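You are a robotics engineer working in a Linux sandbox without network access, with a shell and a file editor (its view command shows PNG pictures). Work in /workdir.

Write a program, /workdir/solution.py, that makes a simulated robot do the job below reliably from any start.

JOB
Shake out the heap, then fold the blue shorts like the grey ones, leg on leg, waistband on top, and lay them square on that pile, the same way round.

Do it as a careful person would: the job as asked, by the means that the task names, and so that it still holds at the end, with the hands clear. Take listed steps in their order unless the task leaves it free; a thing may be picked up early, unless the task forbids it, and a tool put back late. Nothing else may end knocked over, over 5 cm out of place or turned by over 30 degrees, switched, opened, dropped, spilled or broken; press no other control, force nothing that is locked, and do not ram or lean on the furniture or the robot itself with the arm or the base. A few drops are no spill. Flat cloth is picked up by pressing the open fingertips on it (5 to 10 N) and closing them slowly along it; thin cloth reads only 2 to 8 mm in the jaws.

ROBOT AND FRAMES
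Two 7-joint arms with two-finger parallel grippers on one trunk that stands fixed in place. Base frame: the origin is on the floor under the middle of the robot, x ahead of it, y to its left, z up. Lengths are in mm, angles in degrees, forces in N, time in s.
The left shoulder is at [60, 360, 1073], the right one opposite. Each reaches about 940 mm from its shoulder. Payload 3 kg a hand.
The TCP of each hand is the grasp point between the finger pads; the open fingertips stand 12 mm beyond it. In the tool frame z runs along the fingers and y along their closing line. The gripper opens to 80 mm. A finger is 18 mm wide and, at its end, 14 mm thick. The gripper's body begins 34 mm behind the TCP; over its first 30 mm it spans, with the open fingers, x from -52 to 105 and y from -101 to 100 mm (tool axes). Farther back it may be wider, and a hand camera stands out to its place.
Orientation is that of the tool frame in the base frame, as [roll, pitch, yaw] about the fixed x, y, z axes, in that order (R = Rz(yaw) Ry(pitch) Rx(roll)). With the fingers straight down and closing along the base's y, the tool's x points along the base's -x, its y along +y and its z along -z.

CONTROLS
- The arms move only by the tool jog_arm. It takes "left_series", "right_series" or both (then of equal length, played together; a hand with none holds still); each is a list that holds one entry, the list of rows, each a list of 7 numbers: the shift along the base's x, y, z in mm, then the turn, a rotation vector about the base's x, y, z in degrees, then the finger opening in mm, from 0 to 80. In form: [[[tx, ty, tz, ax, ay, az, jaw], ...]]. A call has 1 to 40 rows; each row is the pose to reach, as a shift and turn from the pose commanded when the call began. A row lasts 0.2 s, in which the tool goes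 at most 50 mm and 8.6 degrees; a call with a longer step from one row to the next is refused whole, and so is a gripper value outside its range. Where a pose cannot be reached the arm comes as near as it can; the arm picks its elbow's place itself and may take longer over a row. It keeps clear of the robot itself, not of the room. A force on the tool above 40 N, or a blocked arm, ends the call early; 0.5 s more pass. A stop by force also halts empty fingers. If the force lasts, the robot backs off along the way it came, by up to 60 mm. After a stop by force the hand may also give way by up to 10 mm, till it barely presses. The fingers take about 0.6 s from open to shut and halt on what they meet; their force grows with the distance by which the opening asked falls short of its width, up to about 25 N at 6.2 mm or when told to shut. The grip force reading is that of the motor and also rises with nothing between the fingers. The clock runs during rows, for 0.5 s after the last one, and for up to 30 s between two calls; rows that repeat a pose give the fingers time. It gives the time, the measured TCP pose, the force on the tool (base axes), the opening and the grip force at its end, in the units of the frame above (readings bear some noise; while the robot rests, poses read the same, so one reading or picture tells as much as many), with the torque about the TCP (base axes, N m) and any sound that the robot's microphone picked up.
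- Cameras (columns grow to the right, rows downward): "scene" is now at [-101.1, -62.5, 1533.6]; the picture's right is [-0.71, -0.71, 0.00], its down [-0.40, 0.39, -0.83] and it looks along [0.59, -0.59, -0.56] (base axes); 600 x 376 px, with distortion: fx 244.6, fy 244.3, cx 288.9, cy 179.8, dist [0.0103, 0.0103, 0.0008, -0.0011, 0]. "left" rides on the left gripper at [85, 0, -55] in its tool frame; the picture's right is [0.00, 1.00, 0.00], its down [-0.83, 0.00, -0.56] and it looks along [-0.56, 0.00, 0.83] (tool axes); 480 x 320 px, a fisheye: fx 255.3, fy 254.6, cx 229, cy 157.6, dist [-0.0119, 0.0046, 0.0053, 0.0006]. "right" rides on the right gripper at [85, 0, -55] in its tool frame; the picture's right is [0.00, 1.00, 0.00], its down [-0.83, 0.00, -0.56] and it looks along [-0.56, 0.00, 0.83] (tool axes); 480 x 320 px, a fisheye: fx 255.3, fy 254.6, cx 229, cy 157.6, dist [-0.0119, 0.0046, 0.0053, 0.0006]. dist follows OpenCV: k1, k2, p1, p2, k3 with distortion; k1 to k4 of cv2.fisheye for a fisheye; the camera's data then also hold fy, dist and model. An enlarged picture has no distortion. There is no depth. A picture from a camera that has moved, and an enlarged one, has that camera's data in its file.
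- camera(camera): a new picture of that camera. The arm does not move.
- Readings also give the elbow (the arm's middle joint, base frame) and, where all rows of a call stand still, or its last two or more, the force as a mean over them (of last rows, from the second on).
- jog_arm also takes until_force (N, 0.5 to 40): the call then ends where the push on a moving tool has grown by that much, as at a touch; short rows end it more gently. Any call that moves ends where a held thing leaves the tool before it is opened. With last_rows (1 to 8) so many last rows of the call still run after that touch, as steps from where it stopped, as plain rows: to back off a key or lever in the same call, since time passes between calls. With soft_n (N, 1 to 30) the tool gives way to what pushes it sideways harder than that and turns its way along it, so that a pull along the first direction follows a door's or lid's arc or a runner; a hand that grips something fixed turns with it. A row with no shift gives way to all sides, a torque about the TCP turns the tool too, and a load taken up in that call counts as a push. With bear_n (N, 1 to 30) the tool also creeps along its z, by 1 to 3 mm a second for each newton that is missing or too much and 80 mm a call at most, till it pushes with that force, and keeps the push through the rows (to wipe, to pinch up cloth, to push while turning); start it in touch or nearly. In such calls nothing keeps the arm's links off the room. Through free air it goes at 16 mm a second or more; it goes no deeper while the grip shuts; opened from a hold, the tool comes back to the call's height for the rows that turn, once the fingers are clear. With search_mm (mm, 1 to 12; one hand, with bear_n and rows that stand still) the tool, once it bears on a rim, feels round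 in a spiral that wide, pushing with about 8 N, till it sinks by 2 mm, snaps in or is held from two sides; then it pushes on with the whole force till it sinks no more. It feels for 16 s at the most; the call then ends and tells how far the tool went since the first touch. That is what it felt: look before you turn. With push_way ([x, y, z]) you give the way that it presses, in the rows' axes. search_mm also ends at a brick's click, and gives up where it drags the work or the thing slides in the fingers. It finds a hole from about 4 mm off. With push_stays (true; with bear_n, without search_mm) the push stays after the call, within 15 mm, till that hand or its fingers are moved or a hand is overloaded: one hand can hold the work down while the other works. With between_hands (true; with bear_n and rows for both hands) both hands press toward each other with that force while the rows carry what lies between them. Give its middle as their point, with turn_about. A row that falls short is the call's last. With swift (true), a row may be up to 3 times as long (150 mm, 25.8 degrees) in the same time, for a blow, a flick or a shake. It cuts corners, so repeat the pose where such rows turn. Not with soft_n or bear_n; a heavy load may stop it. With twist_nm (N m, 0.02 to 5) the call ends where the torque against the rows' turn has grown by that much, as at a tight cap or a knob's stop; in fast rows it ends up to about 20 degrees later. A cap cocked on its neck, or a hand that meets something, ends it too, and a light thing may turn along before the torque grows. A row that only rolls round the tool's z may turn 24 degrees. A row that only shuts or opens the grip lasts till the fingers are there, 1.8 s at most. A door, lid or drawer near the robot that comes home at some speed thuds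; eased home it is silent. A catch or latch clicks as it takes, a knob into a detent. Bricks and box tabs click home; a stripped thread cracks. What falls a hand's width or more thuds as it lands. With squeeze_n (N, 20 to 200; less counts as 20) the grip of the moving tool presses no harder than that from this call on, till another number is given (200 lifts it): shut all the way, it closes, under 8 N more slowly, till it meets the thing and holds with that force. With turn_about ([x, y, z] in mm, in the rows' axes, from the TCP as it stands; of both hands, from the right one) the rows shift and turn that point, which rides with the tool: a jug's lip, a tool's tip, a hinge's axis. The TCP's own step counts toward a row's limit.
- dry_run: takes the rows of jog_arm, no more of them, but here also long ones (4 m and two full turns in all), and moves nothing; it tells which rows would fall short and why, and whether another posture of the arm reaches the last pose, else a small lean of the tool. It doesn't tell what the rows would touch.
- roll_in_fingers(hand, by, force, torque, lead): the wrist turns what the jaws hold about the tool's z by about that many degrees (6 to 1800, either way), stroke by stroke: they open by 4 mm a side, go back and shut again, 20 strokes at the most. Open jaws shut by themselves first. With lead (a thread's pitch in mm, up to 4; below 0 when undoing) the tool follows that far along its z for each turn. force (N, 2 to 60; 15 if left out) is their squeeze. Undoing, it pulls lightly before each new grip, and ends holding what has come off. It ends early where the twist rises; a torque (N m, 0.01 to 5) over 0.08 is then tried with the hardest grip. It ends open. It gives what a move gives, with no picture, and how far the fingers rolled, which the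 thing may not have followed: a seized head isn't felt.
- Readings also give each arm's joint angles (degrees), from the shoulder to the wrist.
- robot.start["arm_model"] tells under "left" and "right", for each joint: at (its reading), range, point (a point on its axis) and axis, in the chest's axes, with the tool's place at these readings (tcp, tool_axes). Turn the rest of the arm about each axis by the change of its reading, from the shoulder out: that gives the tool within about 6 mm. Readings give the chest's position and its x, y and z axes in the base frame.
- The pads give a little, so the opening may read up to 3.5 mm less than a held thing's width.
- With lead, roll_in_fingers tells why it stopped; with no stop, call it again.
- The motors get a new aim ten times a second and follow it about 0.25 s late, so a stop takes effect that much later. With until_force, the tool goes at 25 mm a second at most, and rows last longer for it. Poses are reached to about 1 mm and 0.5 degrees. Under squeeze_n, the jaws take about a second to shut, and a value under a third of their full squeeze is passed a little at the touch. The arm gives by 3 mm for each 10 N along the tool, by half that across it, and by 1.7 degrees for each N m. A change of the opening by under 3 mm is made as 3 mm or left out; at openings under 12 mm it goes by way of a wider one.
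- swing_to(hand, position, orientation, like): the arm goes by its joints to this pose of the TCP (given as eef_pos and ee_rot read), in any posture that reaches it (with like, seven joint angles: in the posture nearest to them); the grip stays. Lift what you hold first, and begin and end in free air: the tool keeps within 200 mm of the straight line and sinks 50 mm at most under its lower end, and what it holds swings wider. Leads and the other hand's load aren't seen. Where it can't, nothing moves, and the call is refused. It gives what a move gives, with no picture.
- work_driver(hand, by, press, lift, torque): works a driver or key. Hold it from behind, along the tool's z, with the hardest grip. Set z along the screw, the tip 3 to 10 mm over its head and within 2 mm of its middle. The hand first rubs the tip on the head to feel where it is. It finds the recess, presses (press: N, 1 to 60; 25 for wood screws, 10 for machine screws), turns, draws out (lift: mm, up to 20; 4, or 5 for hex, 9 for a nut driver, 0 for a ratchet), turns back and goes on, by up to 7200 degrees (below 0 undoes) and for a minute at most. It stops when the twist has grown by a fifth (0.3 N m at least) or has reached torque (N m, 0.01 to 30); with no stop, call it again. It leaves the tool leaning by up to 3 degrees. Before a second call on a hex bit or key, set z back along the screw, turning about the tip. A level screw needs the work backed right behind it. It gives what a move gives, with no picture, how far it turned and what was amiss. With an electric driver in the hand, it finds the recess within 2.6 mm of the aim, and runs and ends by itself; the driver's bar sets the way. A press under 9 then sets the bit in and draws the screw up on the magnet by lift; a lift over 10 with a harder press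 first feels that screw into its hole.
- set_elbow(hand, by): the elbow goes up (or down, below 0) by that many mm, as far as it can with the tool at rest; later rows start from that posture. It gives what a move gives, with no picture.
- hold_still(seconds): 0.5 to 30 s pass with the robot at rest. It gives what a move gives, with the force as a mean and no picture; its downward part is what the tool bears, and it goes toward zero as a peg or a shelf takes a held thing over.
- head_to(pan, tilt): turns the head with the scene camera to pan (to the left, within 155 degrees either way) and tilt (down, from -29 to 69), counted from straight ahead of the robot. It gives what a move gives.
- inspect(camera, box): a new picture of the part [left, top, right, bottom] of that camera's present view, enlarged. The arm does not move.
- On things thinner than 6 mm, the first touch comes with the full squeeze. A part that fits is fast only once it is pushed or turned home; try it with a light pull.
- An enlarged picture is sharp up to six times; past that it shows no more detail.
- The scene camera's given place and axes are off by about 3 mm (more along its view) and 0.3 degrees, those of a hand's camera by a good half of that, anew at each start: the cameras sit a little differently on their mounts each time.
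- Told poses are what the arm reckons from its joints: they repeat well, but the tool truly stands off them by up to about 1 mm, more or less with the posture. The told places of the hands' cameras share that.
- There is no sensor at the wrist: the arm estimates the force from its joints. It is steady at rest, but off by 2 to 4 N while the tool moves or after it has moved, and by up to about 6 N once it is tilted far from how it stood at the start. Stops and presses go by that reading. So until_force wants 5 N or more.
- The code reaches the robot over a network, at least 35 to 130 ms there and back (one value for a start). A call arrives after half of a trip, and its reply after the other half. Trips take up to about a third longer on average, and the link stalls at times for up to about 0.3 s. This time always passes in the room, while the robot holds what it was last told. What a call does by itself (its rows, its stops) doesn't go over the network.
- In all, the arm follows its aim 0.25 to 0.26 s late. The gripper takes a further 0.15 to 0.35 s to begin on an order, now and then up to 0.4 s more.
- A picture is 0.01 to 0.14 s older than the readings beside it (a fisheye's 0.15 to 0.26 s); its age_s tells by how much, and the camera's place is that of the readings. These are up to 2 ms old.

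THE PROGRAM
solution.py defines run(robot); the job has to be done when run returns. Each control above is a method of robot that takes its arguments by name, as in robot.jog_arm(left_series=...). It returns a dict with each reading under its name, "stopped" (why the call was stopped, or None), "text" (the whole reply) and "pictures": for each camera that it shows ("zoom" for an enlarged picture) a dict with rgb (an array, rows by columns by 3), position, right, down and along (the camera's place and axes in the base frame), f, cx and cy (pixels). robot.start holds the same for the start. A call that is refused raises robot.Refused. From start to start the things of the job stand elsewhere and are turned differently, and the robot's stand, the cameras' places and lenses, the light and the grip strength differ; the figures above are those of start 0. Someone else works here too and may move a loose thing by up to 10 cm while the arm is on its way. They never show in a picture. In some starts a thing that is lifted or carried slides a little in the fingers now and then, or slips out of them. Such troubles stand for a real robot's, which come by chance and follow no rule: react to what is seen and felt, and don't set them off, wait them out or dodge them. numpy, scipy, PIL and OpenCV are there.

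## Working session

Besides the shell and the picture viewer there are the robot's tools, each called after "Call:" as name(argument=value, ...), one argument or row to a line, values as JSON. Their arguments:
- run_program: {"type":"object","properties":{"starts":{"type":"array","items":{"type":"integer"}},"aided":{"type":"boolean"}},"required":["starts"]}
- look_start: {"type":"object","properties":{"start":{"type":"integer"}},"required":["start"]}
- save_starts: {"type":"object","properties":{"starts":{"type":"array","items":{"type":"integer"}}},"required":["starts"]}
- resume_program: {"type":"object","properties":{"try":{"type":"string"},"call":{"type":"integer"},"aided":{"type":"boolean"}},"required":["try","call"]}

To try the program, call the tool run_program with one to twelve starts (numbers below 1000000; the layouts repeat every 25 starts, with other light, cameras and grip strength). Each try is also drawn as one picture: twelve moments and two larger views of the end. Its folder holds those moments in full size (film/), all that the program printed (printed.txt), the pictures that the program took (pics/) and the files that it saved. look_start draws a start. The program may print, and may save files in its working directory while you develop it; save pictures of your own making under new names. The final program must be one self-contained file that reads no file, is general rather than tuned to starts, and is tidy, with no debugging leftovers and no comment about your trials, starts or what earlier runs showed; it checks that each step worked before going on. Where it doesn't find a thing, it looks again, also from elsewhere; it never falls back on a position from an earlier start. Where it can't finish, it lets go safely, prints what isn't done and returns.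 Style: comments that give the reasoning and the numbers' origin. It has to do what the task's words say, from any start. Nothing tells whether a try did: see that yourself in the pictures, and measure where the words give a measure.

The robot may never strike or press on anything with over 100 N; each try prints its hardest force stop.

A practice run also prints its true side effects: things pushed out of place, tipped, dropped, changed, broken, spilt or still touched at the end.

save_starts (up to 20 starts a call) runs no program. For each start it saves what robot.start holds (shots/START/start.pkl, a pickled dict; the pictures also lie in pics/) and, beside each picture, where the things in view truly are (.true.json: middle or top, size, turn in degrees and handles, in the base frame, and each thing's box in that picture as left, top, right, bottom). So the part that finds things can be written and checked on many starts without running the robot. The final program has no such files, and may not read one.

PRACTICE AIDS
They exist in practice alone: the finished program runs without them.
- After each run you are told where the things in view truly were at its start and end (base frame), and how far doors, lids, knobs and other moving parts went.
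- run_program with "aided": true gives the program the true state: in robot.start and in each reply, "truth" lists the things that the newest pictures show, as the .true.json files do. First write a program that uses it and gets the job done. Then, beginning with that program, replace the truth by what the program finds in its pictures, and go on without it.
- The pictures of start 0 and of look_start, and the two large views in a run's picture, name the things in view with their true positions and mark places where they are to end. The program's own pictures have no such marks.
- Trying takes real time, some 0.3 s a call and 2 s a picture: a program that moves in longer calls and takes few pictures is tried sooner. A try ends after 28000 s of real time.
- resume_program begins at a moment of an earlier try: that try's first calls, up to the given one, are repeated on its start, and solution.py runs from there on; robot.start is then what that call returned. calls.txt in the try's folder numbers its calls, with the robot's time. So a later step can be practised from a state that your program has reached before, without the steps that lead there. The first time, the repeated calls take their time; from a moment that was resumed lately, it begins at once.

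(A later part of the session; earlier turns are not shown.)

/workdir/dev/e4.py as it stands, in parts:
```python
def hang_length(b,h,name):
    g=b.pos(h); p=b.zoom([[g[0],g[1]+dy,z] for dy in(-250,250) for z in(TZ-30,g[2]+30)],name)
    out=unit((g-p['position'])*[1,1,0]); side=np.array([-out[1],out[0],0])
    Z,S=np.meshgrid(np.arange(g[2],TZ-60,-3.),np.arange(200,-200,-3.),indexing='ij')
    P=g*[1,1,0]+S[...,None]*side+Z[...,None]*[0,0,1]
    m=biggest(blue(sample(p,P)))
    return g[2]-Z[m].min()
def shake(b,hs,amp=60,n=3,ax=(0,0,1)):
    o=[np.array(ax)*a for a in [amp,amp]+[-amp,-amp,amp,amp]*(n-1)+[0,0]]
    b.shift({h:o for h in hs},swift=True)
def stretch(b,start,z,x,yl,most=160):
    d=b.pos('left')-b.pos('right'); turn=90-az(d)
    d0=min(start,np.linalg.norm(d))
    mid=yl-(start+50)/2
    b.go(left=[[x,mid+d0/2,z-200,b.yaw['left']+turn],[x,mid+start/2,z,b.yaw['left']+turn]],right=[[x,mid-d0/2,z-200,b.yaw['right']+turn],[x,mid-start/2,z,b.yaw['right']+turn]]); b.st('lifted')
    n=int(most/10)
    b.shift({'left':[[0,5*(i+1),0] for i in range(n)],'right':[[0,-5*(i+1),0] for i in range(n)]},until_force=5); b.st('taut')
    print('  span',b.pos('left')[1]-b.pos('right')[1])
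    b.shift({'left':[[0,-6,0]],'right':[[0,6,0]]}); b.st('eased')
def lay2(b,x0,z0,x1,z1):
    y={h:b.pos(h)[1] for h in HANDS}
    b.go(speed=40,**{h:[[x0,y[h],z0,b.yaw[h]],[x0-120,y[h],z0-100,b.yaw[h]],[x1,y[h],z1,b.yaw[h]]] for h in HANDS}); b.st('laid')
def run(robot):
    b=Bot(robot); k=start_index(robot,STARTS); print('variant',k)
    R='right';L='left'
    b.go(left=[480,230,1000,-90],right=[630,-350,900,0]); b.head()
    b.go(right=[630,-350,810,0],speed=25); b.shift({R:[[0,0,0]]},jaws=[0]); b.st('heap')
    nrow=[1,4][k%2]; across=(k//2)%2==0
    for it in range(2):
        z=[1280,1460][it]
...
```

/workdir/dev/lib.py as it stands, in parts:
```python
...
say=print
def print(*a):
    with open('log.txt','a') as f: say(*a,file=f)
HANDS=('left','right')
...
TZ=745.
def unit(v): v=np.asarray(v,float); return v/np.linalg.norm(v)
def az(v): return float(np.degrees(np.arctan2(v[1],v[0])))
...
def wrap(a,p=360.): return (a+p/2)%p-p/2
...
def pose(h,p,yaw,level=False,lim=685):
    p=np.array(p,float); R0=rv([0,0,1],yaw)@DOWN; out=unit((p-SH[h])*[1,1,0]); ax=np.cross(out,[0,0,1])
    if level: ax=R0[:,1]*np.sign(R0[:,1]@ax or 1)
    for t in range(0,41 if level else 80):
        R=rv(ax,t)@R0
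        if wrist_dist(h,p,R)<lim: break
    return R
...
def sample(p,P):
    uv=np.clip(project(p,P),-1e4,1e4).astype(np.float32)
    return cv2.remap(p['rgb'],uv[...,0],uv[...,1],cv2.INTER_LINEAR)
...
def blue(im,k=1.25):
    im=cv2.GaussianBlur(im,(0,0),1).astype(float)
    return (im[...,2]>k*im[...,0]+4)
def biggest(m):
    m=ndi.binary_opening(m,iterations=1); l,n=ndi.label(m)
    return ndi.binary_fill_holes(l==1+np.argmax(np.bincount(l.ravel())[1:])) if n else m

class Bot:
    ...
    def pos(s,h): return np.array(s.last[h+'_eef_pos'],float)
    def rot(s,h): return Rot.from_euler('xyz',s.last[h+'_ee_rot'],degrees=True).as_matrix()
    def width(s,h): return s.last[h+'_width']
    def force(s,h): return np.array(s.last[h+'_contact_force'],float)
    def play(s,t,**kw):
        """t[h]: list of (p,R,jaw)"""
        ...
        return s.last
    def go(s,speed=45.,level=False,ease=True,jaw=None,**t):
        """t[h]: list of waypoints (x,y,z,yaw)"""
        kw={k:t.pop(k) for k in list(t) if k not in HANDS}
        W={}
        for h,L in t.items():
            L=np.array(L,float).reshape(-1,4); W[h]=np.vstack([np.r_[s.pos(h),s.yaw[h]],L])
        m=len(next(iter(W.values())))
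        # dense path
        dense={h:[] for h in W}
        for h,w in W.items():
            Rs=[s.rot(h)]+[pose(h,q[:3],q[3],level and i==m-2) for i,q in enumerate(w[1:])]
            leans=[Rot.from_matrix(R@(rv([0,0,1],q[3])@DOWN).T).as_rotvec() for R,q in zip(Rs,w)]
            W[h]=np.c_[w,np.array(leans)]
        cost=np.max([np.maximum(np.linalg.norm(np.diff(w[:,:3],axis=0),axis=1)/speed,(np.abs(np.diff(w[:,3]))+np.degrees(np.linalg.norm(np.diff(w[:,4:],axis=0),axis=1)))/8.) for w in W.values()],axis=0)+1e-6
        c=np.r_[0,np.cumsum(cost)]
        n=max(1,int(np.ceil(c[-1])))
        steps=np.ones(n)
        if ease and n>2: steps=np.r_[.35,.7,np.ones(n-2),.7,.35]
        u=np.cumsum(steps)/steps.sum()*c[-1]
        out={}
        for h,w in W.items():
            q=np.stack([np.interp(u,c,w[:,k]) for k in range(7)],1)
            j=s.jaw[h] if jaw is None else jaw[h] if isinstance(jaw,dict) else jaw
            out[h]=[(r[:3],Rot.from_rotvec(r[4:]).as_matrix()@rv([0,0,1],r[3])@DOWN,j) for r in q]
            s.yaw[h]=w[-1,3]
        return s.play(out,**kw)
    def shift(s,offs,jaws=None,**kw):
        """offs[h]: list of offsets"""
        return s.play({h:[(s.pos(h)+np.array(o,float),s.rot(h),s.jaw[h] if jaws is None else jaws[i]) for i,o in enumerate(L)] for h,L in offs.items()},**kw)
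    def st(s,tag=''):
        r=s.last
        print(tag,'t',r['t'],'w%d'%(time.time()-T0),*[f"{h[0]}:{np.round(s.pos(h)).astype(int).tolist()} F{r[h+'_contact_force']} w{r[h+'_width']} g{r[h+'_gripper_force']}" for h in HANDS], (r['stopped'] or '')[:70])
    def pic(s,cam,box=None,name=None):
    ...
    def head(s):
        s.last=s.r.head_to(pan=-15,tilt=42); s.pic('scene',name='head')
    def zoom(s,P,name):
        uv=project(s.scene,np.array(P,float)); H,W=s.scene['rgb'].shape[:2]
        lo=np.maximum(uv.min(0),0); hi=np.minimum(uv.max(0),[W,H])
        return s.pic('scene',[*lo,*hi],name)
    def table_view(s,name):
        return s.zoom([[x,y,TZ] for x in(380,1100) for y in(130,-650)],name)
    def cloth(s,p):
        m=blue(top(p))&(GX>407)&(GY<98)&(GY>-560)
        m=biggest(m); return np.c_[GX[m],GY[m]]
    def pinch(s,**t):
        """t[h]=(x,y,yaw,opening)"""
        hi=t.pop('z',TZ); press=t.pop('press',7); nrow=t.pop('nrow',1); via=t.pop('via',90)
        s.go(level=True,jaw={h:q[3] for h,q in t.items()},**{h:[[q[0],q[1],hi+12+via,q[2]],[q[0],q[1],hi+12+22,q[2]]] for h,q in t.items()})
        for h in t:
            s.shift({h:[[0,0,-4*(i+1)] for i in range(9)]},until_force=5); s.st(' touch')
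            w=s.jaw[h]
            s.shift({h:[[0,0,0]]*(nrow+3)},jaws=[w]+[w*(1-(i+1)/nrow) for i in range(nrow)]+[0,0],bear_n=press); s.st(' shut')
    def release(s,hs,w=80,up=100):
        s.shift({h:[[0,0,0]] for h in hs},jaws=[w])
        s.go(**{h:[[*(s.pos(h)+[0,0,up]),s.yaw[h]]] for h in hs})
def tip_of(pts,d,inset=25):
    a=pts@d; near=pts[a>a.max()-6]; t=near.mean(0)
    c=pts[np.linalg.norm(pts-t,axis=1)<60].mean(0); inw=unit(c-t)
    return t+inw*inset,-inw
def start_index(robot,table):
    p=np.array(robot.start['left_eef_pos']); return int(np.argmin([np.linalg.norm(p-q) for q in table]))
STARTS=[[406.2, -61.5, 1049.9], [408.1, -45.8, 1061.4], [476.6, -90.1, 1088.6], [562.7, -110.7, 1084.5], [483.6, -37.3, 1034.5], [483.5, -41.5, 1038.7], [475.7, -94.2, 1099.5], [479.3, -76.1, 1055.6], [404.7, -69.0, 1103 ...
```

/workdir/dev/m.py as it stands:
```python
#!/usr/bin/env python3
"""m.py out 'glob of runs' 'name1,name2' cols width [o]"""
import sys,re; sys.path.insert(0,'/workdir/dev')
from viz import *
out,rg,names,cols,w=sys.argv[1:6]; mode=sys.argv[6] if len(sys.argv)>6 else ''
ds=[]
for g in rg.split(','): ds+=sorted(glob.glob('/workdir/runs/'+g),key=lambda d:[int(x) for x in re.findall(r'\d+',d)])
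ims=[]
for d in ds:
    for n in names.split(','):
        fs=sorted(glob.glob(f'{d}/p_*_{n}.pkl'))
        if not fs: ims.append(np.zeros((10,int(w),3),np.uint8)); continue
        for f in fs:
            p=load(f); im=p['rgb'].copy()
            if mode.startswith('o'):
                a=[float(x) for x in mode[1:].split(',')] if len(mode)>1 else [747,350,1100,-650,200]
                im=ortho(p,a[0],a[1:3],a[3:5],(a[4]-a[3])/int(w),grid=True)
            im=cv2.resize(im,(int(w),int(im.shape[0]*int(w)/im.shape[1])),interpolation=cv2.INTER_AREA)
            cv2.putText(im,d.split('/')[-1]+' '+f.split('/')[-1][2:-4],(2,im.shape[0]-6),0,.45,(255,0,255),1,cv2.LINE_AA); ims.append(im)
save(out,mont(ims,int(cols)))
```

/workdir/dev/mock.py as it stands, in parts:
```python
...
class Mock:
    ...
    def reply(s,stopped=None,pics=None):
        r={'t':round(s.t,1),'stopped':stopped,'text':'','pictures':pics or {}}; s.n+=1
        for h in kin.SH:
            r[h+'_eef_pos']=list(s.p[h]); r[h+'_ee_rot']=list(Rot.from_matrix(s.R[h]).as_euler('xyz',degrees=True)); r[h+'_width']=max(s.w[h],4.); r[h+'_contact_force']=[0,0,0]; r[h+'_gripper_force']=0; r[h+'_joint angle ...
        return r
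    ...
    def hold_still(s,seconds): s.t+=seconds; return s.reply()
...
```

```bash
cd /workdir; python3 - <<'EOF'
s=open('dev/lib.py').read()
a=s.index("    def pinch(s,**t):"); b=s.index("    def release(")
s=s[:a]+'''    def pinch(s,**t):
        """t[h]=(x,y,yaw,opening)"""
        hi=t.pop('z',TZ); press=t.pop('press',6); via=t.pop('via',90); ramp=t.pop('ramp',1)
        s.go(level=True,jaw={h:q[3] for h,q in t.items()},**{h:[[q[0],q[1],hi+12+via,q[2]],[q[0],q[1],hi+12+20,q[2]]] for h,q in t.items()})
        for h in t:
            s.shift({h:[[0,0,-4*(i+1)] for i in range(9)]},until_force=5); z=s.pos(h)[2]; t0=s.last['t']
            w=s.jaw[h]
            s.shift({h:[[0,0,0]]*(ramp+3)},jaws=[w]+[w*(1-(i+1)/ramp) for i in range(ramp)]+[0,0],bear_n=press,squeeze_n=30)
            print(f" PINCH {h} z{z:.1f}>{s.pos(h)[2]:.1f} {s.last['t']-t0:.1f}s F{s.force(h)[2]} w{s.width(h)} g{s.last[h+'_gripper_force']}",(s.last['stopped'] or '')[:60])
    def track(s,t,fixed=False,**kw):
        """t[h]: one (x,y,z) a row"""
        out={}
        for h,L in t.items():
            out[h]=[(np.array(p,float),s.rot(h) if fixed else pose(h,p,s.yaw[h]),s.jaw[h]) for p in L]
        return s.play(out,**kw)
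'''+s[b:]
s=s.replace("def go(s,speed=45.,level=False,ease=True,jaw=None,**t):","def go(s,speed=45.,level=False,ease=True,jaw=None,like=None,**t):")
s=s.replace("pose(h,q[:3],q[3],level and i==m-2)","pose(h,q[:3] if like is None else like[h],q[3],level and i>=m-3)")
s+='''
def hang_length(b,h,name):
    g=b.pos(h); p=b.zoom([[g[0],g[1]+dy,z] for dy in(-250,250) for z in(TZ-30,g[2]+30)],name)
    out=unit((g-p['position'])*[1,1,0]); side=np.array([-out[1],out[0],0])
    Z,S=np.meshgrid(np.arange(g[2],TZ-60,-3.),np.arange(200,-200,-3.),indexing='ij')
    P=g*[1,1,0]+S[...,None]*side+Z[...,None]*[0,0,1]
    m=biggest(blue(sample(p,P)))
    return g[2]-Z[m].min()
def hang2(b,name):
    l,r=b.pos('left'),b.pos('right'); x=(l[0]+r[0])/2
    p=b.zoom([[x,y,z] for y in(l[1]+120,r[1]-120) for z in(TZ-30,l[2]+40)],name)
    Z,Y=np.meshgrid(np.arange(l[2],TZ-60,-3.),np.arange(l[1]+120,r[1]-120,-3.),indexing='ij')
    m=biggest(blue(sample(p,np.stack([Z*0+x,Y,Z],-1))))
    return l[2]-Z[m].min()
def shake(b,hs,amp=60,n=3,ax=(0,0,1)):
    o=[np.array(ax)*a for a in [amp,amp]+[-amp,-amp,amp,amp]*(n-1)+[0,0]]
    b.shift({h:o for h in hs},swift=True)
def stretch(b,start,z,x,mid,most=240,force=6,ease=5):
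    d=b.pos('left')-b.pos('right'); turn=wrap(90-az(d))
    d0=min(start,np.linalg.norm(d)-10)
    up={h:[*(b.pos(h)[:2]+(s*d[:2]*0.03)),max(b.pos(h)[2],TZ+130),b.yaw[h]] for h,s in(('left',-1),('right',1))}
    b.go(left=[up['left'],[x,mid+d0/2,z,b.yaw['left']+turn]],right=[up['right'],[x,mid-d0/2,z,b.yaw['right']+turn]]); b.st('lifted')
    n=int(most/10)
    b.shift({'left':[[0,5*(i+1),0] for i in range(n)],'right':[[0,-5*(i+1),0] for i in range(n)]},until_force=force); b.st('taut')
    print('  span',d0,b.pos('left')[1]-b.pos('right')[1])
    b.shift({'left':[[0,-ease,0]],'right':[[0,ease,0]]})
def both(b,pts,dy=0,**kw):
    return b.go(**kw,**{h:[[x,b.pos(h)[1]+dy,z,b.yaw[h]] for x,z in pts] for h in HANDS})
'''
open('dev/lib.py','w').write(s)
EOF
cat > dev/e6.py <<'EOF'
def run(robot):
    b=Bot(robot); k=start_index(robot,STARTS); print('variant',k)
    R='right';L='left'
    b.go(left=[480,260,1000,-90],right=[630,-350,900,0]); b.head()
    b.go(right=[630,-350,810,0],speed=25); b.shift({R:[[0,0,0]]},jaws=[0],squeeze_n=30); b.st('heap')
    for it in range(2):
        z=[1280,1450][it]; y=[-20,50][it]
        p=b.pos(R)
        b.go(right=[[p[0],p[1],p[2]+150,b.yaw[R]],[570,y,z,90]]); b.st('up')
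        shake(b,[R],amp=40,n=2)
        Lh=hang_length(b,R,f'hang{it}'); print('  hang',Lh)
        zt=TZ+Lh
        if it==0:
            b.go(speed=35,right=[[570,y,zt-30,90],[570,-430,TZ+70,90]])
            b.release([R],up=120)
            pts=b.cloth(b.table_view('tip0')); t,d=tip_of(pts,np.array([0,1.])); print('  tip',t,d)
            b.pinch(right=(*t,az(d),70),via=120)
        else:
            b.go(speed=35,right=[[570,y,zt-50,90],[570,-530,TZ+240,90]])
            pts=b.cloth(b.table_view('tip1')); t,d=tip_of(pts,np.array([0,1.])); print('  tip',t,d)
            b.pinch(left=(*t,wrap(az(d)-90)-90,70))
    stretch(b,470,1220,480,-210)
    shake(b,HANDS,amp=40,n=2,ax=(.5,0,.85)); b.st('shaken')
    D=hang2(b,'diag'); print('  depth',D)
    both(b,[(410,TZ+D+10),(440,TZ+D-40),(820,TZ+55)],dy=80-b.pos(L)[1],speed=35); b.st('laid')
    pts=b.cloth(b.table_view('tip2')); t,d=tip_of(pts,np.array([-1,0.])); print('  tip',t,d)
    h=min(HANDS,key=lambda h:abs(b.pos(h)[1]-t[1]))
    b.release([h],up=100)
    b.pinch(**{h:(*t,wrap(az(d),180),70)},via=110)
    stretch(b,470,1220,480,-210)
    shake(b,HANDS,amp=40,n=2,ax=(.5,0,.85)); b.st('shaken')
    D=hang2(b,'hem'); print('  depth',D)
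    both(b,[(410,TZ+D+10),(440,TZ+D-40),(840,TZ+45)],dy=80-b.pos(L)[1],speed=35); b.st('laid')
    b.release(HANDS,up=100)
    b.go(left=[560,200,1100,0],right=[480,-250,1120,0])
    b.pic(R,name='waistR'); b.pic(R,[90,20,370,240],name='waistRz')
    b.go(right=[560,-600,1100,0])
    b.table_view('waist')
    if b.tr is None: return
    W=sorted(np.array(b.tr['own_corners'])[2:,:2],key=lambda p:-p[1]); e=unit(W[0]-W[1]); a=np.array([e[1],-e[0]])
    if np.linalg.norm(W[0]-W[1])<250: return
    g=k%3; q={}
    for h,w,s in((L,W[0],-1),(R,W[1],1)):
        if g==0: q[h]=(*(w+18*a+18*s*e),az(a+s*e),70)
        if g==1: q[h]=(*(w+13*a+13*s*e),az(a+s*e),50)
        if g==2: q[h]=(*(w+14*a+18*s*e),az(s*e),50)
    b.pinch(**q)
    stretch(b,300,1270,480,-210,most=80,ease=4)
    shake(b,HANDS,amp=40,n=2,ax=(.5,0,.85)); b.st('shaken')
    D=hang2(b,'wh'); print('  depth',D)
    v=k//3
    if v==0: both(b,[(360,1270),(360,TZ+D-50),(830,TZ+30)],speed=30)
    if v==1: both(b,[(790,1270),(790,TZ+D-25),(350,TZ+30)],speed=30)
    if v>=2:
        far={h:[790,b.pos(h)[1],1230] for h in HANDS}
        both(b,[(450,1260)],like=far); b.last=robot.hold_still(seconds=1.0)
        P=[(560,1260),(690,1250),(790,1220),(790,1100),(750,980),(670,880),(580,815),(520,790),(470,780),(440,775)]
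        if v==3: P=[(530,1260),(630,1255),(730,1245),(790,1200),(780,1100),(730,1010),(670,930),(610,860),(550,815),(500,790),(460,778),(440,775)]
        b.track({h:[(x,b.pos(h)[1],z) for x,z in P] for h in HANDS},fixed=True,swift=True)
    b.st('laid')
    if v!=1:
        b.release(HANDS,up=100,w=50)
        b.go(left=[560,250,1100,0],right=[560,-650,1100,0])
    b.table_view('flat')
    say(k,'open',b.tr and b.tr['lies_open'])
EOF
cat dev/lib.py dev/e6.py > solution.py
python3 - <<'EOF'
s=open('/workdir/dev/mock.py').read()
s=s.replace("'pictures':pics or {}}","'pictures':pics or {},'truth':[{'name':'blue shorts','own_corners':[[830,70,746],[830,-480,746],[450,-390,746],[450,-30,746]],'neck':[450,-210,746],'lies_open':.5,'top_z':760}]}")
open('/workdir/dev/mock.py','w').write(s)
EOF
rm -f /tmp/mock/log.txt; python3 dev/mock.py 0 4 8 9 | cut -c1-150
```

```text
  MOCK unreachable left [786. -34. 815.] [ 53.  85. -46.  70.   0. -33.  32.] 20
  MOCK unreachable left [830. -34. 775.] [ 27.  99.   0.  34.  -0. -31. -18.] 12
0 open 0.5
total 130.4 63
4 open 0.5
total 125.20000000000002 60
8 open 0.5
total 130.0 65
9 open 0.5
total 129.20000000000002 65
```

Call:
run_program(
  starts=[0,1,2,3,4,5,6,7,8,9,10,11],
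  aided=true,
)

```text
start 0: the program ran to its end; ended at 156 s after 63 calls; force stops 0; side effects: none; picture: runs/009_start0/film.png
truly, at the start (base frame, mm): blue shorts middle [632.0, -355.0, 778.0], its own corners (two of the hem, then the upper outer ends) [[583.0, -344.0, 746.0], [589.0, -461.0, 746.0], [697.0, -476.0, 748.0], [724.0, -326.0, 748.0]], the middle of its top edge [652.0, -431.0, 746.0], 18% lying open; folded grey shorts middle [623.0, -720.0, 769.0], turned -83.0 degrees
truly, at the end (base frame, mm): blue shorts middle [672.0, -213.0, 756.0], its own corners (two of the hem, then the upper outer ends) [[445.0, -410.0, 746.0], [468.0, 0.0, 748.0], [772.0, -36.0, 758.0], [779.0, -376.0, 762.0]], the middle of its top edge [760.0, -212.0, 752.0], 62% lying open; folded grey shorts middle [623.0, -720.0, 769.0], turned -83.0 degrees; folded grey shorts middle [619.0, -727.0, 753.0], turned -86.0 degrees
0 open 0.62

start 1: the program ran to its end; ended at 147 s after 63 calls; force stops 2, the hardest at 40 N; side effects: none; picture: runs/009_start1/film.png
truly, at the start (base frame, mm): blue shorts middle [632.0, -355.0, 778.0], its own corners (two of the hem, then the upper outer ends) [[583.0, -344.0, 746.0], [589.0, -461.0, 746.0], [697.0, -476.0, 748.0], [724.0, -326.0, 748.0]], the middle of its top edge [652.0, -431.0, 746.0], 18% lying open
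truly, at the end (base frame, mm): blue shorts middle [564.0, -59.0, 764.0], its own corners (two of the hem, then the upper outer ends) [[556.0, -113.0, 747.0], [424.0, -4.0, 752.0], [828.0, -2.0, 751.0], [502.0, 4.0, 815.0]], the middle of its top edge [669.0, -16.0, 754.0], 28% lying open; folded grey shorts middle [621.0, -724.0, 769.0], turned -96.0 degrees; folded grey shorts middle [615.0, -730.0, 753.0], turned -99.0 degrees
1 open 0.28

start 2: the program ran to its end; ended at 146 s after 63 calls; force stops 0; side effects: none; picture: runs/009_start2/film.png
truly, at the start (base frame, mm): blue shorts middle [632.0, -355.0, 778.0], its own corners (two of the hem, then the upper outer ends) [[583.0, -344.0, 746.0], [589.0, -461.0, 746.0], [697.0, -476.0, 748.0], [724.0, -326.0, 748.0]], the middle of its top edge [652.0, -431.0, 746.0], 18% lying open; folded grey shorts middle [629.0, -800.0, 769.0], turned -81.0 degrees
truly, at the end (base frame, mm): blue shorts middle [642.0, -229.0, 757.0], its own corners (two of the hem, then the upper outer ends) [[499.0, -440.0, 747.0], [584.0, -69.0, 760.0], [794.0, -36.0, 803.0], [779.0, -388.0, 753.0]], the middle of its top edge [758.0, -223.0, 784.0], 59% lying open; folded grey shorts middle [629.0, -800.0, 769.0], turned -81.0 degrees; folded grey shorts middle [624.0, -807.0, 753.0], turned -84.0 degrees
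2 open 0.59

start 3: the program ran to its end; ended at 143 s after 60 calls; force stops 0; side effects: wash shorts is still touched; picture: runs/009_start3/film.png
truly, at the start (base frame, mm): blue shorts middle [632.0, -355.0, 778.0], its own corners (two of the hem, then the upper outer ends) [[583.0, -344.0, 746.0], [589.0, -461.0, 746.0], [697.0, -476.0, 748.0], [724.0, -326.0, 748.0]], the middle of its top edge [652.0, -431.0, 746.0], 18% lying open; folded grey shorts middle [632.0, -714.0, 769.0], turned -91.0 degrees; folded grey shorts middle [626.0, -720.0, 753.0], turned -93.0 degrees
truly, at the end (base frame, mm): blue shorts middle [543.0, -206.0, 755.0], its own corners (two of the hem, then the upper outer ends) [[690.0, -333.0, 747.0], [733.0, -38.0, 746.0], [327.0, -47.0, 773.0], [326.0, -365.0, 766.0]], the middle of its top edge [345.0, -216.0, 709.0], 65% lying open; slim red candle middle [626.0, -342.0, 438.0], turned -90.0 degrees; wooden fir middle [626.0, -383.0, 442.0], turned -90.0 degrees; wooden snowman middle [626.0, -301.0, 441.0], turned -90.0 degrees; slim red candle middle [626.0, -424.0, 438.0], turned -90.0 degrees; folded grey shorts middle [632.0, -714.0, 769.0], turned -91.0 degrees; folded grey shorts middle [626.0, -720.0, 753.0], turned -93.0 degrees; slim red candle middle [626.0, -260.0, 438.0], turned -90.0 degrees; wooden fir middle [626.0, -466.0, 442.0], turned -90.0 degrees
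3 open 0.65

start 4: the program ran to its end; ended at 106 s after 48 calls; force stops 0; side effects: none; picture: runs/009_start4/film.png
truly, at the start (base frame, mm): blue shorts middle [632.0, -355.0, 778.0], its own corners (two of the hem, then the upper outer ends) [[583.0, -344.0, 746.0], [589.0, -461.0, 746.0], [697.0, -476.0, 748.0], [724.0, -326.0, 748.0]], the middle of its top edge [652.0, -431.0, 746.0], 18% lying open; folded grey shorts middle [655.0, -696.0, 769.0], turned -91.0 degrees; folded grey shorts middle [649.0, -702.0, 753.0], turned -94.0 degrees
truly, at the end (base frame, mm): blue shorts middle [775.0, -244.0, 756.0], its own corners (two of the hem, then the upper outer ends) [[819.0, -577.0, 767.0], [856.0, 46.0, 758.0], [677.0, -126.0, 782.0], [537.0, -315.0, 746.0]], the middle of its top edge [622.0, -148.0, 747.0], 48% lying open; folded grey shorts middle [655.0, -696.0, 769.0], turned -91.0 degrees; folded grey shorts middle [649.0, -702.0, 753.0], turned -94.0 degrees

start 5: the program ran to its end; ended at 145 s after 60 calls; force stops 0; side effects: wash shorts is still touched; picture: runs/009_start5/film.png
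truly, at the start (base frame, mm): blue shorts middle [632.0, -355.0, 778.0], its own corners (two of the hem, then the upper outer ends) [[583.0, -344.0, 746.0], [589.0, -461.0, 746.0], [697.0, -476.0, 748.0], [724.0, -326.0, 748.0]], the middle of its top edge [652.0, -431.0, 746.0], 18% lying open
truly, at the end (base frame, mm): blue shorts middle [543.0, -206.0, 756.0], its own corners (two of the hem, then the upper outer ends) [[640.0, -374.0, 746.0], [747.0, 10.0, 760.0], [340.0, -42.0, 768.0], [334.0, -372.0, 761.0]], the middle of its top edge [359.0, -212.0, 696.0], 61% lying open
5 open 0.61

start 6: the program ran to its end; ended at 150 s after 65 calls; force stops 0; side effects: none; picture: runs/009_start6/film.png
truly, at the start (base frame, mm): blue shorts middle [632.0, -355.0, 778.0], its own corners (two of the hem, then the upper outer ends) [[583.0, -344.0, 746.0], [589.0, -461.0, 746.0], [697.0, -476.0, 748.0], [724.0, -326.0, 748.0]], the middle of its top edge [652.0, -431.0, 746.0], 18% lying open
truly, at the end (base frame, mm): blue shorts middle [633.0, -208.0, 756.0], its own corners (two of the hem, then the upper outer ends) [[650.0, -376.0, 750.0], [714.0, -45.0, 748.0], [424.0, -43.0, 746.0], [422.0, -377.0, 749.0]], the middle of its top edge [432.0, -214.0, 747.0], 59% lying open; folded grey shorts middle [608.0, -795.0, 769.0], turned -75.0 degrees; folded grey shorts middle [604.0, -802.0, 753.0], turned -78.0 degrees
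6 open 0.59

start 7: the program ran to its end; ended at 157 s after 65 calls; force stops 0; side effects: none; picture: runs/009_start7/film.png
truly, at the start (base frame, mm): blue shorts middle [632.0, -355.0, 778.0], its own corners (two of the hem, then the upper outer ends) [[583.0, -344.0, 746.0], [589.0, -461.0, 746.0], [697.0, -476.0, 748.0], [724.0, -326.0, 748.0]], the middle of its top edge [652.0, -431.0, 746.0], 18% lying open; folded grey shorts middle [691.0, -703.0, 769.0], turned -76.0 degrees; folded grey shorts middle [687.0, -710.0, 753.0], turned -79.0 degrees
truly, at the end (base frame, mm): blue shorts middle [617.0, -230.0, 755.0], its own corners (two of the hem, then the upper outer ends) [[788.0, -471.0, 770.0], [763.0, -42.0, 746.0], [425.0, -27.0, 770.0], [494.0, -376.0, 755.0]], the middle of its top edge [498.0, -178.0, 746.0], 71% lying open; folded grey shorts middle [691.0, -703.0, 769.0], turned -76.0 degrees; folded grey shorts middle [687.0, -710.0, 753.0], turned -79.0 degrees
7 open 0.71

start 8: the program ran to its end; ended at 146 s after 65 calls; force stops 0; side effects: none; picture: runs/009_start8/film.png
truly, at the start (base frame, mm): blue shorts middle [632.0, -355.0, 778.0], its own corners (two of the hem, then the upper outer ends) [[583.0, -344.0, 746.0], [589.0, -461.0, 746.0], [697.0, -476.0, 748.0], [724.0, -326.0, 748.0]], the middle of its top edge [652.0, -431.0, 746.0], 18% lying open; folded grey shorts middle [612.0, -717.0, 769.0], turned -77.0 degrees
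truly, at the end (base frame, mm): blue shorts middle [624.0, -218.0, 757.0], its own corners (two of the hem, then the upper outer ends) [[651.0, -354.0, 746.0], [687.0, -51.0, 747.0], [446.0, -30.0, 752.0], [416.0, -397.0, 751.0]], the middle of its top edge [429.0, -222.0, 746.0], 60% lying open; folded grey shorts middle [612.0, -717.0, 769.0], turned -77.0 degrees; folded grey shorts middle [608.0, -725.0, 753.0], turned -80.0 degrees
8 open 0.6

start 9: the program ran to its end; ended at 151 s after 65 calls; force stops 0; side effects: none; picture: runs/009_start9/film.png
truly, at the start (base frame, mm): blue shorts middle [632.0, -355.0, 778.0], its own corners (two of the hem, then the upper outer ends) [[583.0, -344.0, 746.0], [589.0, -461.0, 746.0], [697.0, -476.0, 748.0], [724.0, -326.0, 748.0]], the middle of its top edge [652.0, -431.0, 746.0], 18% lying open
truly, at the end (base frame, mm): blue shorts middle [618.0, -222.0, 757.0], its own corners (two of the hem, then the upper outer ends) [[642.0, -332.0, 747.0], [743.0, -33.0, 746.0], [422.0, -45.0, 752.0], [420.0, -373.0, 749.0]], the middle of its top edge [445.0, -219.0, 747.0], 60% lying open; folded grey shorts middle [610.0, -813.0, 769.0], turned -76.0 degrees; folded grey shorts middle [606.0, -820.0, 753.0], turned -79.0 degrees
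9 open 0.6

start 10: the program ran to its end; ended at 142 s after 65 calls; force stops 0; side effects: none; picture: runs/009_start10/film.png
truly, at the start (base frame, mm): blue shorts middle [632.0, -355.0, 778.0], its own corners (two of the hem, then the upper outer ends) [[583.0, -344.0, 746.0], [589.0, -461.0, 746.0], [697.0, -476.0, 748.0], [724.0, -326.0, 748.0]], the middle of its top edge [652.0, -431.0, 746.0], 18% lying open
truly, at the end (base frame, mm): blue shorts middle [653.0, -207.0, 755.0], its own corners (two of the hem, then the upper outer ends) [[807.0, -446.0, 746.0], [768.0, 39.0, 753.0], [435.0, -26.0, 751.0], [430.0, -385.0, 760.0]], the middle of its top edge [440.0, -210.0, 747.0], 70% lying open; folded grey shorts middle [637.0, -826.0, 769.0], turned -90.0 degrees; folded grey shorts middle [631.0, -832.0, 753.0], turned -93.0 degrees
10 open 0.7

start 11: the program ran to its end; ended at 144 s after 65 calls; force stops 0; side effects: none; picture: runs/009_start11/film.png
truly, at the start (base frame, mm): blue shorts middle [632.0, -355.0, 778.0], its own corners (two of the hem, then the upper outer ends) [[583.0, -344.0, 746.0], [589.0, -461.0, 746.0], [697.0, -476.0, 748.0], [724.0, -326.0, 748.0]], the middle of its top edge [652.0, -431.0, 746.0], 18% lying open
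truly, at the end (base frame, mm): blue shorts middle [603.0, -168.0, 755.0], its own corners (two of the hem, then the upper outer ends) [[830.0, -318.0, 750.0], [791.0, 9.0, 749.0], [451.0, -37.0, 760.0], [412.0, -378.0, 747.0]], the middle of its top edge [477.0, -216.0, 747.0], 63% lying open; folded grey shorts middle [607.0, -729.0, 769.0], turned -99.0 degrees; folded grey shorts middle [600.0, -734.0, 753.0], turned -102.0 degrees
11 open 0.63
```

```bash
cd /workdir; grep -h -E '!!' runs/009_start*/log.txt | cut -c1-170; for k in 0 1 2 3 4 5 6 7 8 9 10 11; do echo $k $(grep -E 'PINCH' runs/009_start$k/log.txt | awk '{print substr($2,1,1),$3,$4,$6,$7,"|"}') $(grep span runs/009_start$k/log.txt | awk '{printf "%d ", $3}'); done; dev/m.py v1.png '009_start*' tip1,diag,tip2,hem,waist,wh,flat 7 280
```

```text
  !! left hand out of reach, approached as far as the arm can row 27 (row 27: joint 5 at its end (1 is at the shoulder); short by 29.0 mm and 4.0 degrees)
  !! stopped stopped in row 2 (right hand): the force on the tool passed its limit at 40 N (the readings are from after the stop); the commanded pose is now the measured 
  !! left hand out of reach, approached as far as the arm can row 26 (row 26: joint 2, 5 at its end (1 is at the shoulder); short by 10.0 mm and 2.0 degrees)
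  !! left hand out of reach, approached as far as the arm can row 26 (row 26: joint 5 at its end (1 is at the shoulder); short by 30.0 mm and 4.0 degrees)
0 r z759.3>759.1 6.2s w6.5 g9.4 | l z760.8>760.6 6.3s w6.0 g7.5 | r z759.8>759.7 6.1s w5.8 g4.6 | l z760.4>760.2 3.6s w5.1 g24.8 | r z759.5>759.0 6.2s w6.6 g7.7 | 551 639 295
1 r z760.7>760.4 4.3s w5.0 g26.2 | l z761.4>766.8 4.3s w7.9 g25.3 | r z769.2>761.2 4.7s w2.5 g28.0 | l z760.0>759.5 3.2s w5.0 g28.0 | r z756.9>757.8 1.1s w44.3 g0.0 | 523 626 381
2 r z761.7>761.4 3.8s w4.7 g34.6 | l z760.7>760.3 3.7s w6.5 g33.8 | r z764.3>765.0 3.6s w7.8 g27.2 | l z763.1>762.7 3.2s w3.1 g38.8 | r z760.9>760.6 3.1s w4.7 g36.6 | 547 570 304
3 r z760.6>760.3 6.2s w7.2 g7.3 | l z760.0>759.6 6.2s w4.1 g7.0 | r z760.2>759.5 3.0s w7.8 g16.3 | l z759.7>759.7 3.3s w5.5 g14.3 | r z760.5>760.1 3.6s w4.9 g21.3 | 595 680 303
4 r z760.7>760.9 2.9s w6.5 g12.9 | l z760.6>761.0 3.5s w6.6 g17.2 | r z766.0>760.7 4.0s w8.5 g22.9 | 540 646
5 r z761.5>761.5 3.8s w4.6 g31.3 | l z760.4>760.0 6.2s w4.0 g11.2 | r z760.4>760.2 6.3s w6.6 g14.3 | l z761.3>760.5 1.8s w3.7 g30.7 | r z762.1>760.9 2.6s w4.4 g31.1 | 558 666 313
6 r z760.7>760.5 3.0s w4.3 g27.6 | l z760.1>759.7 6.2s w4.0 g7.4 | r z760.0>759.5 3.0s w5.0 g27.0 | l z760.3>760.0 3.7s w4.9 g27.1 | r z760.7>761.1 3.2s w6.6 g20.4 | 609 656 292
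7 r z761.1>760.3 4.4s w3.0 g27.8 | l z760.4>760.6 4.3s w5.9 g36.0 | r z760.1>760.2 5.1s w5.5 g27.1 | l z761.3>760.4 3.2s w7.0 g33.6 | r z762.6>763.0 4.5s w4.4 g24.5 | 599 630 346
8 r z761.2>760.8 3.8s w4.2 g32.6 | l z761.7>761.4 3.8s w3.8 g37.9 | r z761.1>761.3 3.6s w5.2 g37.7 | l z761.7>760.9 3.2s w2.7 g34.6 | r z760.1>759.9 3.0s w3.1 g40.5 | 566 570 329
9 r z761.0>760.7 6.1s w6.1 g10.2 | l z760.6>760.2 3.6s w4.5 g28.4 | r z760.0>759.8 3.7s w3.8 g27.4 | l z760.9>760.3 4.2s w5.1 g27.9 | r z759.8>759.5 6.2s w6.1 g8.1 | 559 643 285
10 r z759.9>759.4 3.3s w4.5 g34.7 | l z761.8>761.3 3.3s w4.2 g34.9 | r z759.9>759.6 3.3s w4.2 g34.5 | l z761.0>760.6 2.7s w5.6 g35.0 | r z761.0>760.3 3.0s w3.8 g35.2 | 559 626 331
11 r z760.5>759.6 6.2s w6.3 g8.4 | l z759.6>759.4 3.7s w6.5 g14.6 | r z760.6>760.6 3.4s w4.5 g26.5 | l z764.0>763.1 2.9s w4.0 g27.2 | r z762.4>762.2 1.9s w4.1 g27.2 | 546 533 305
```

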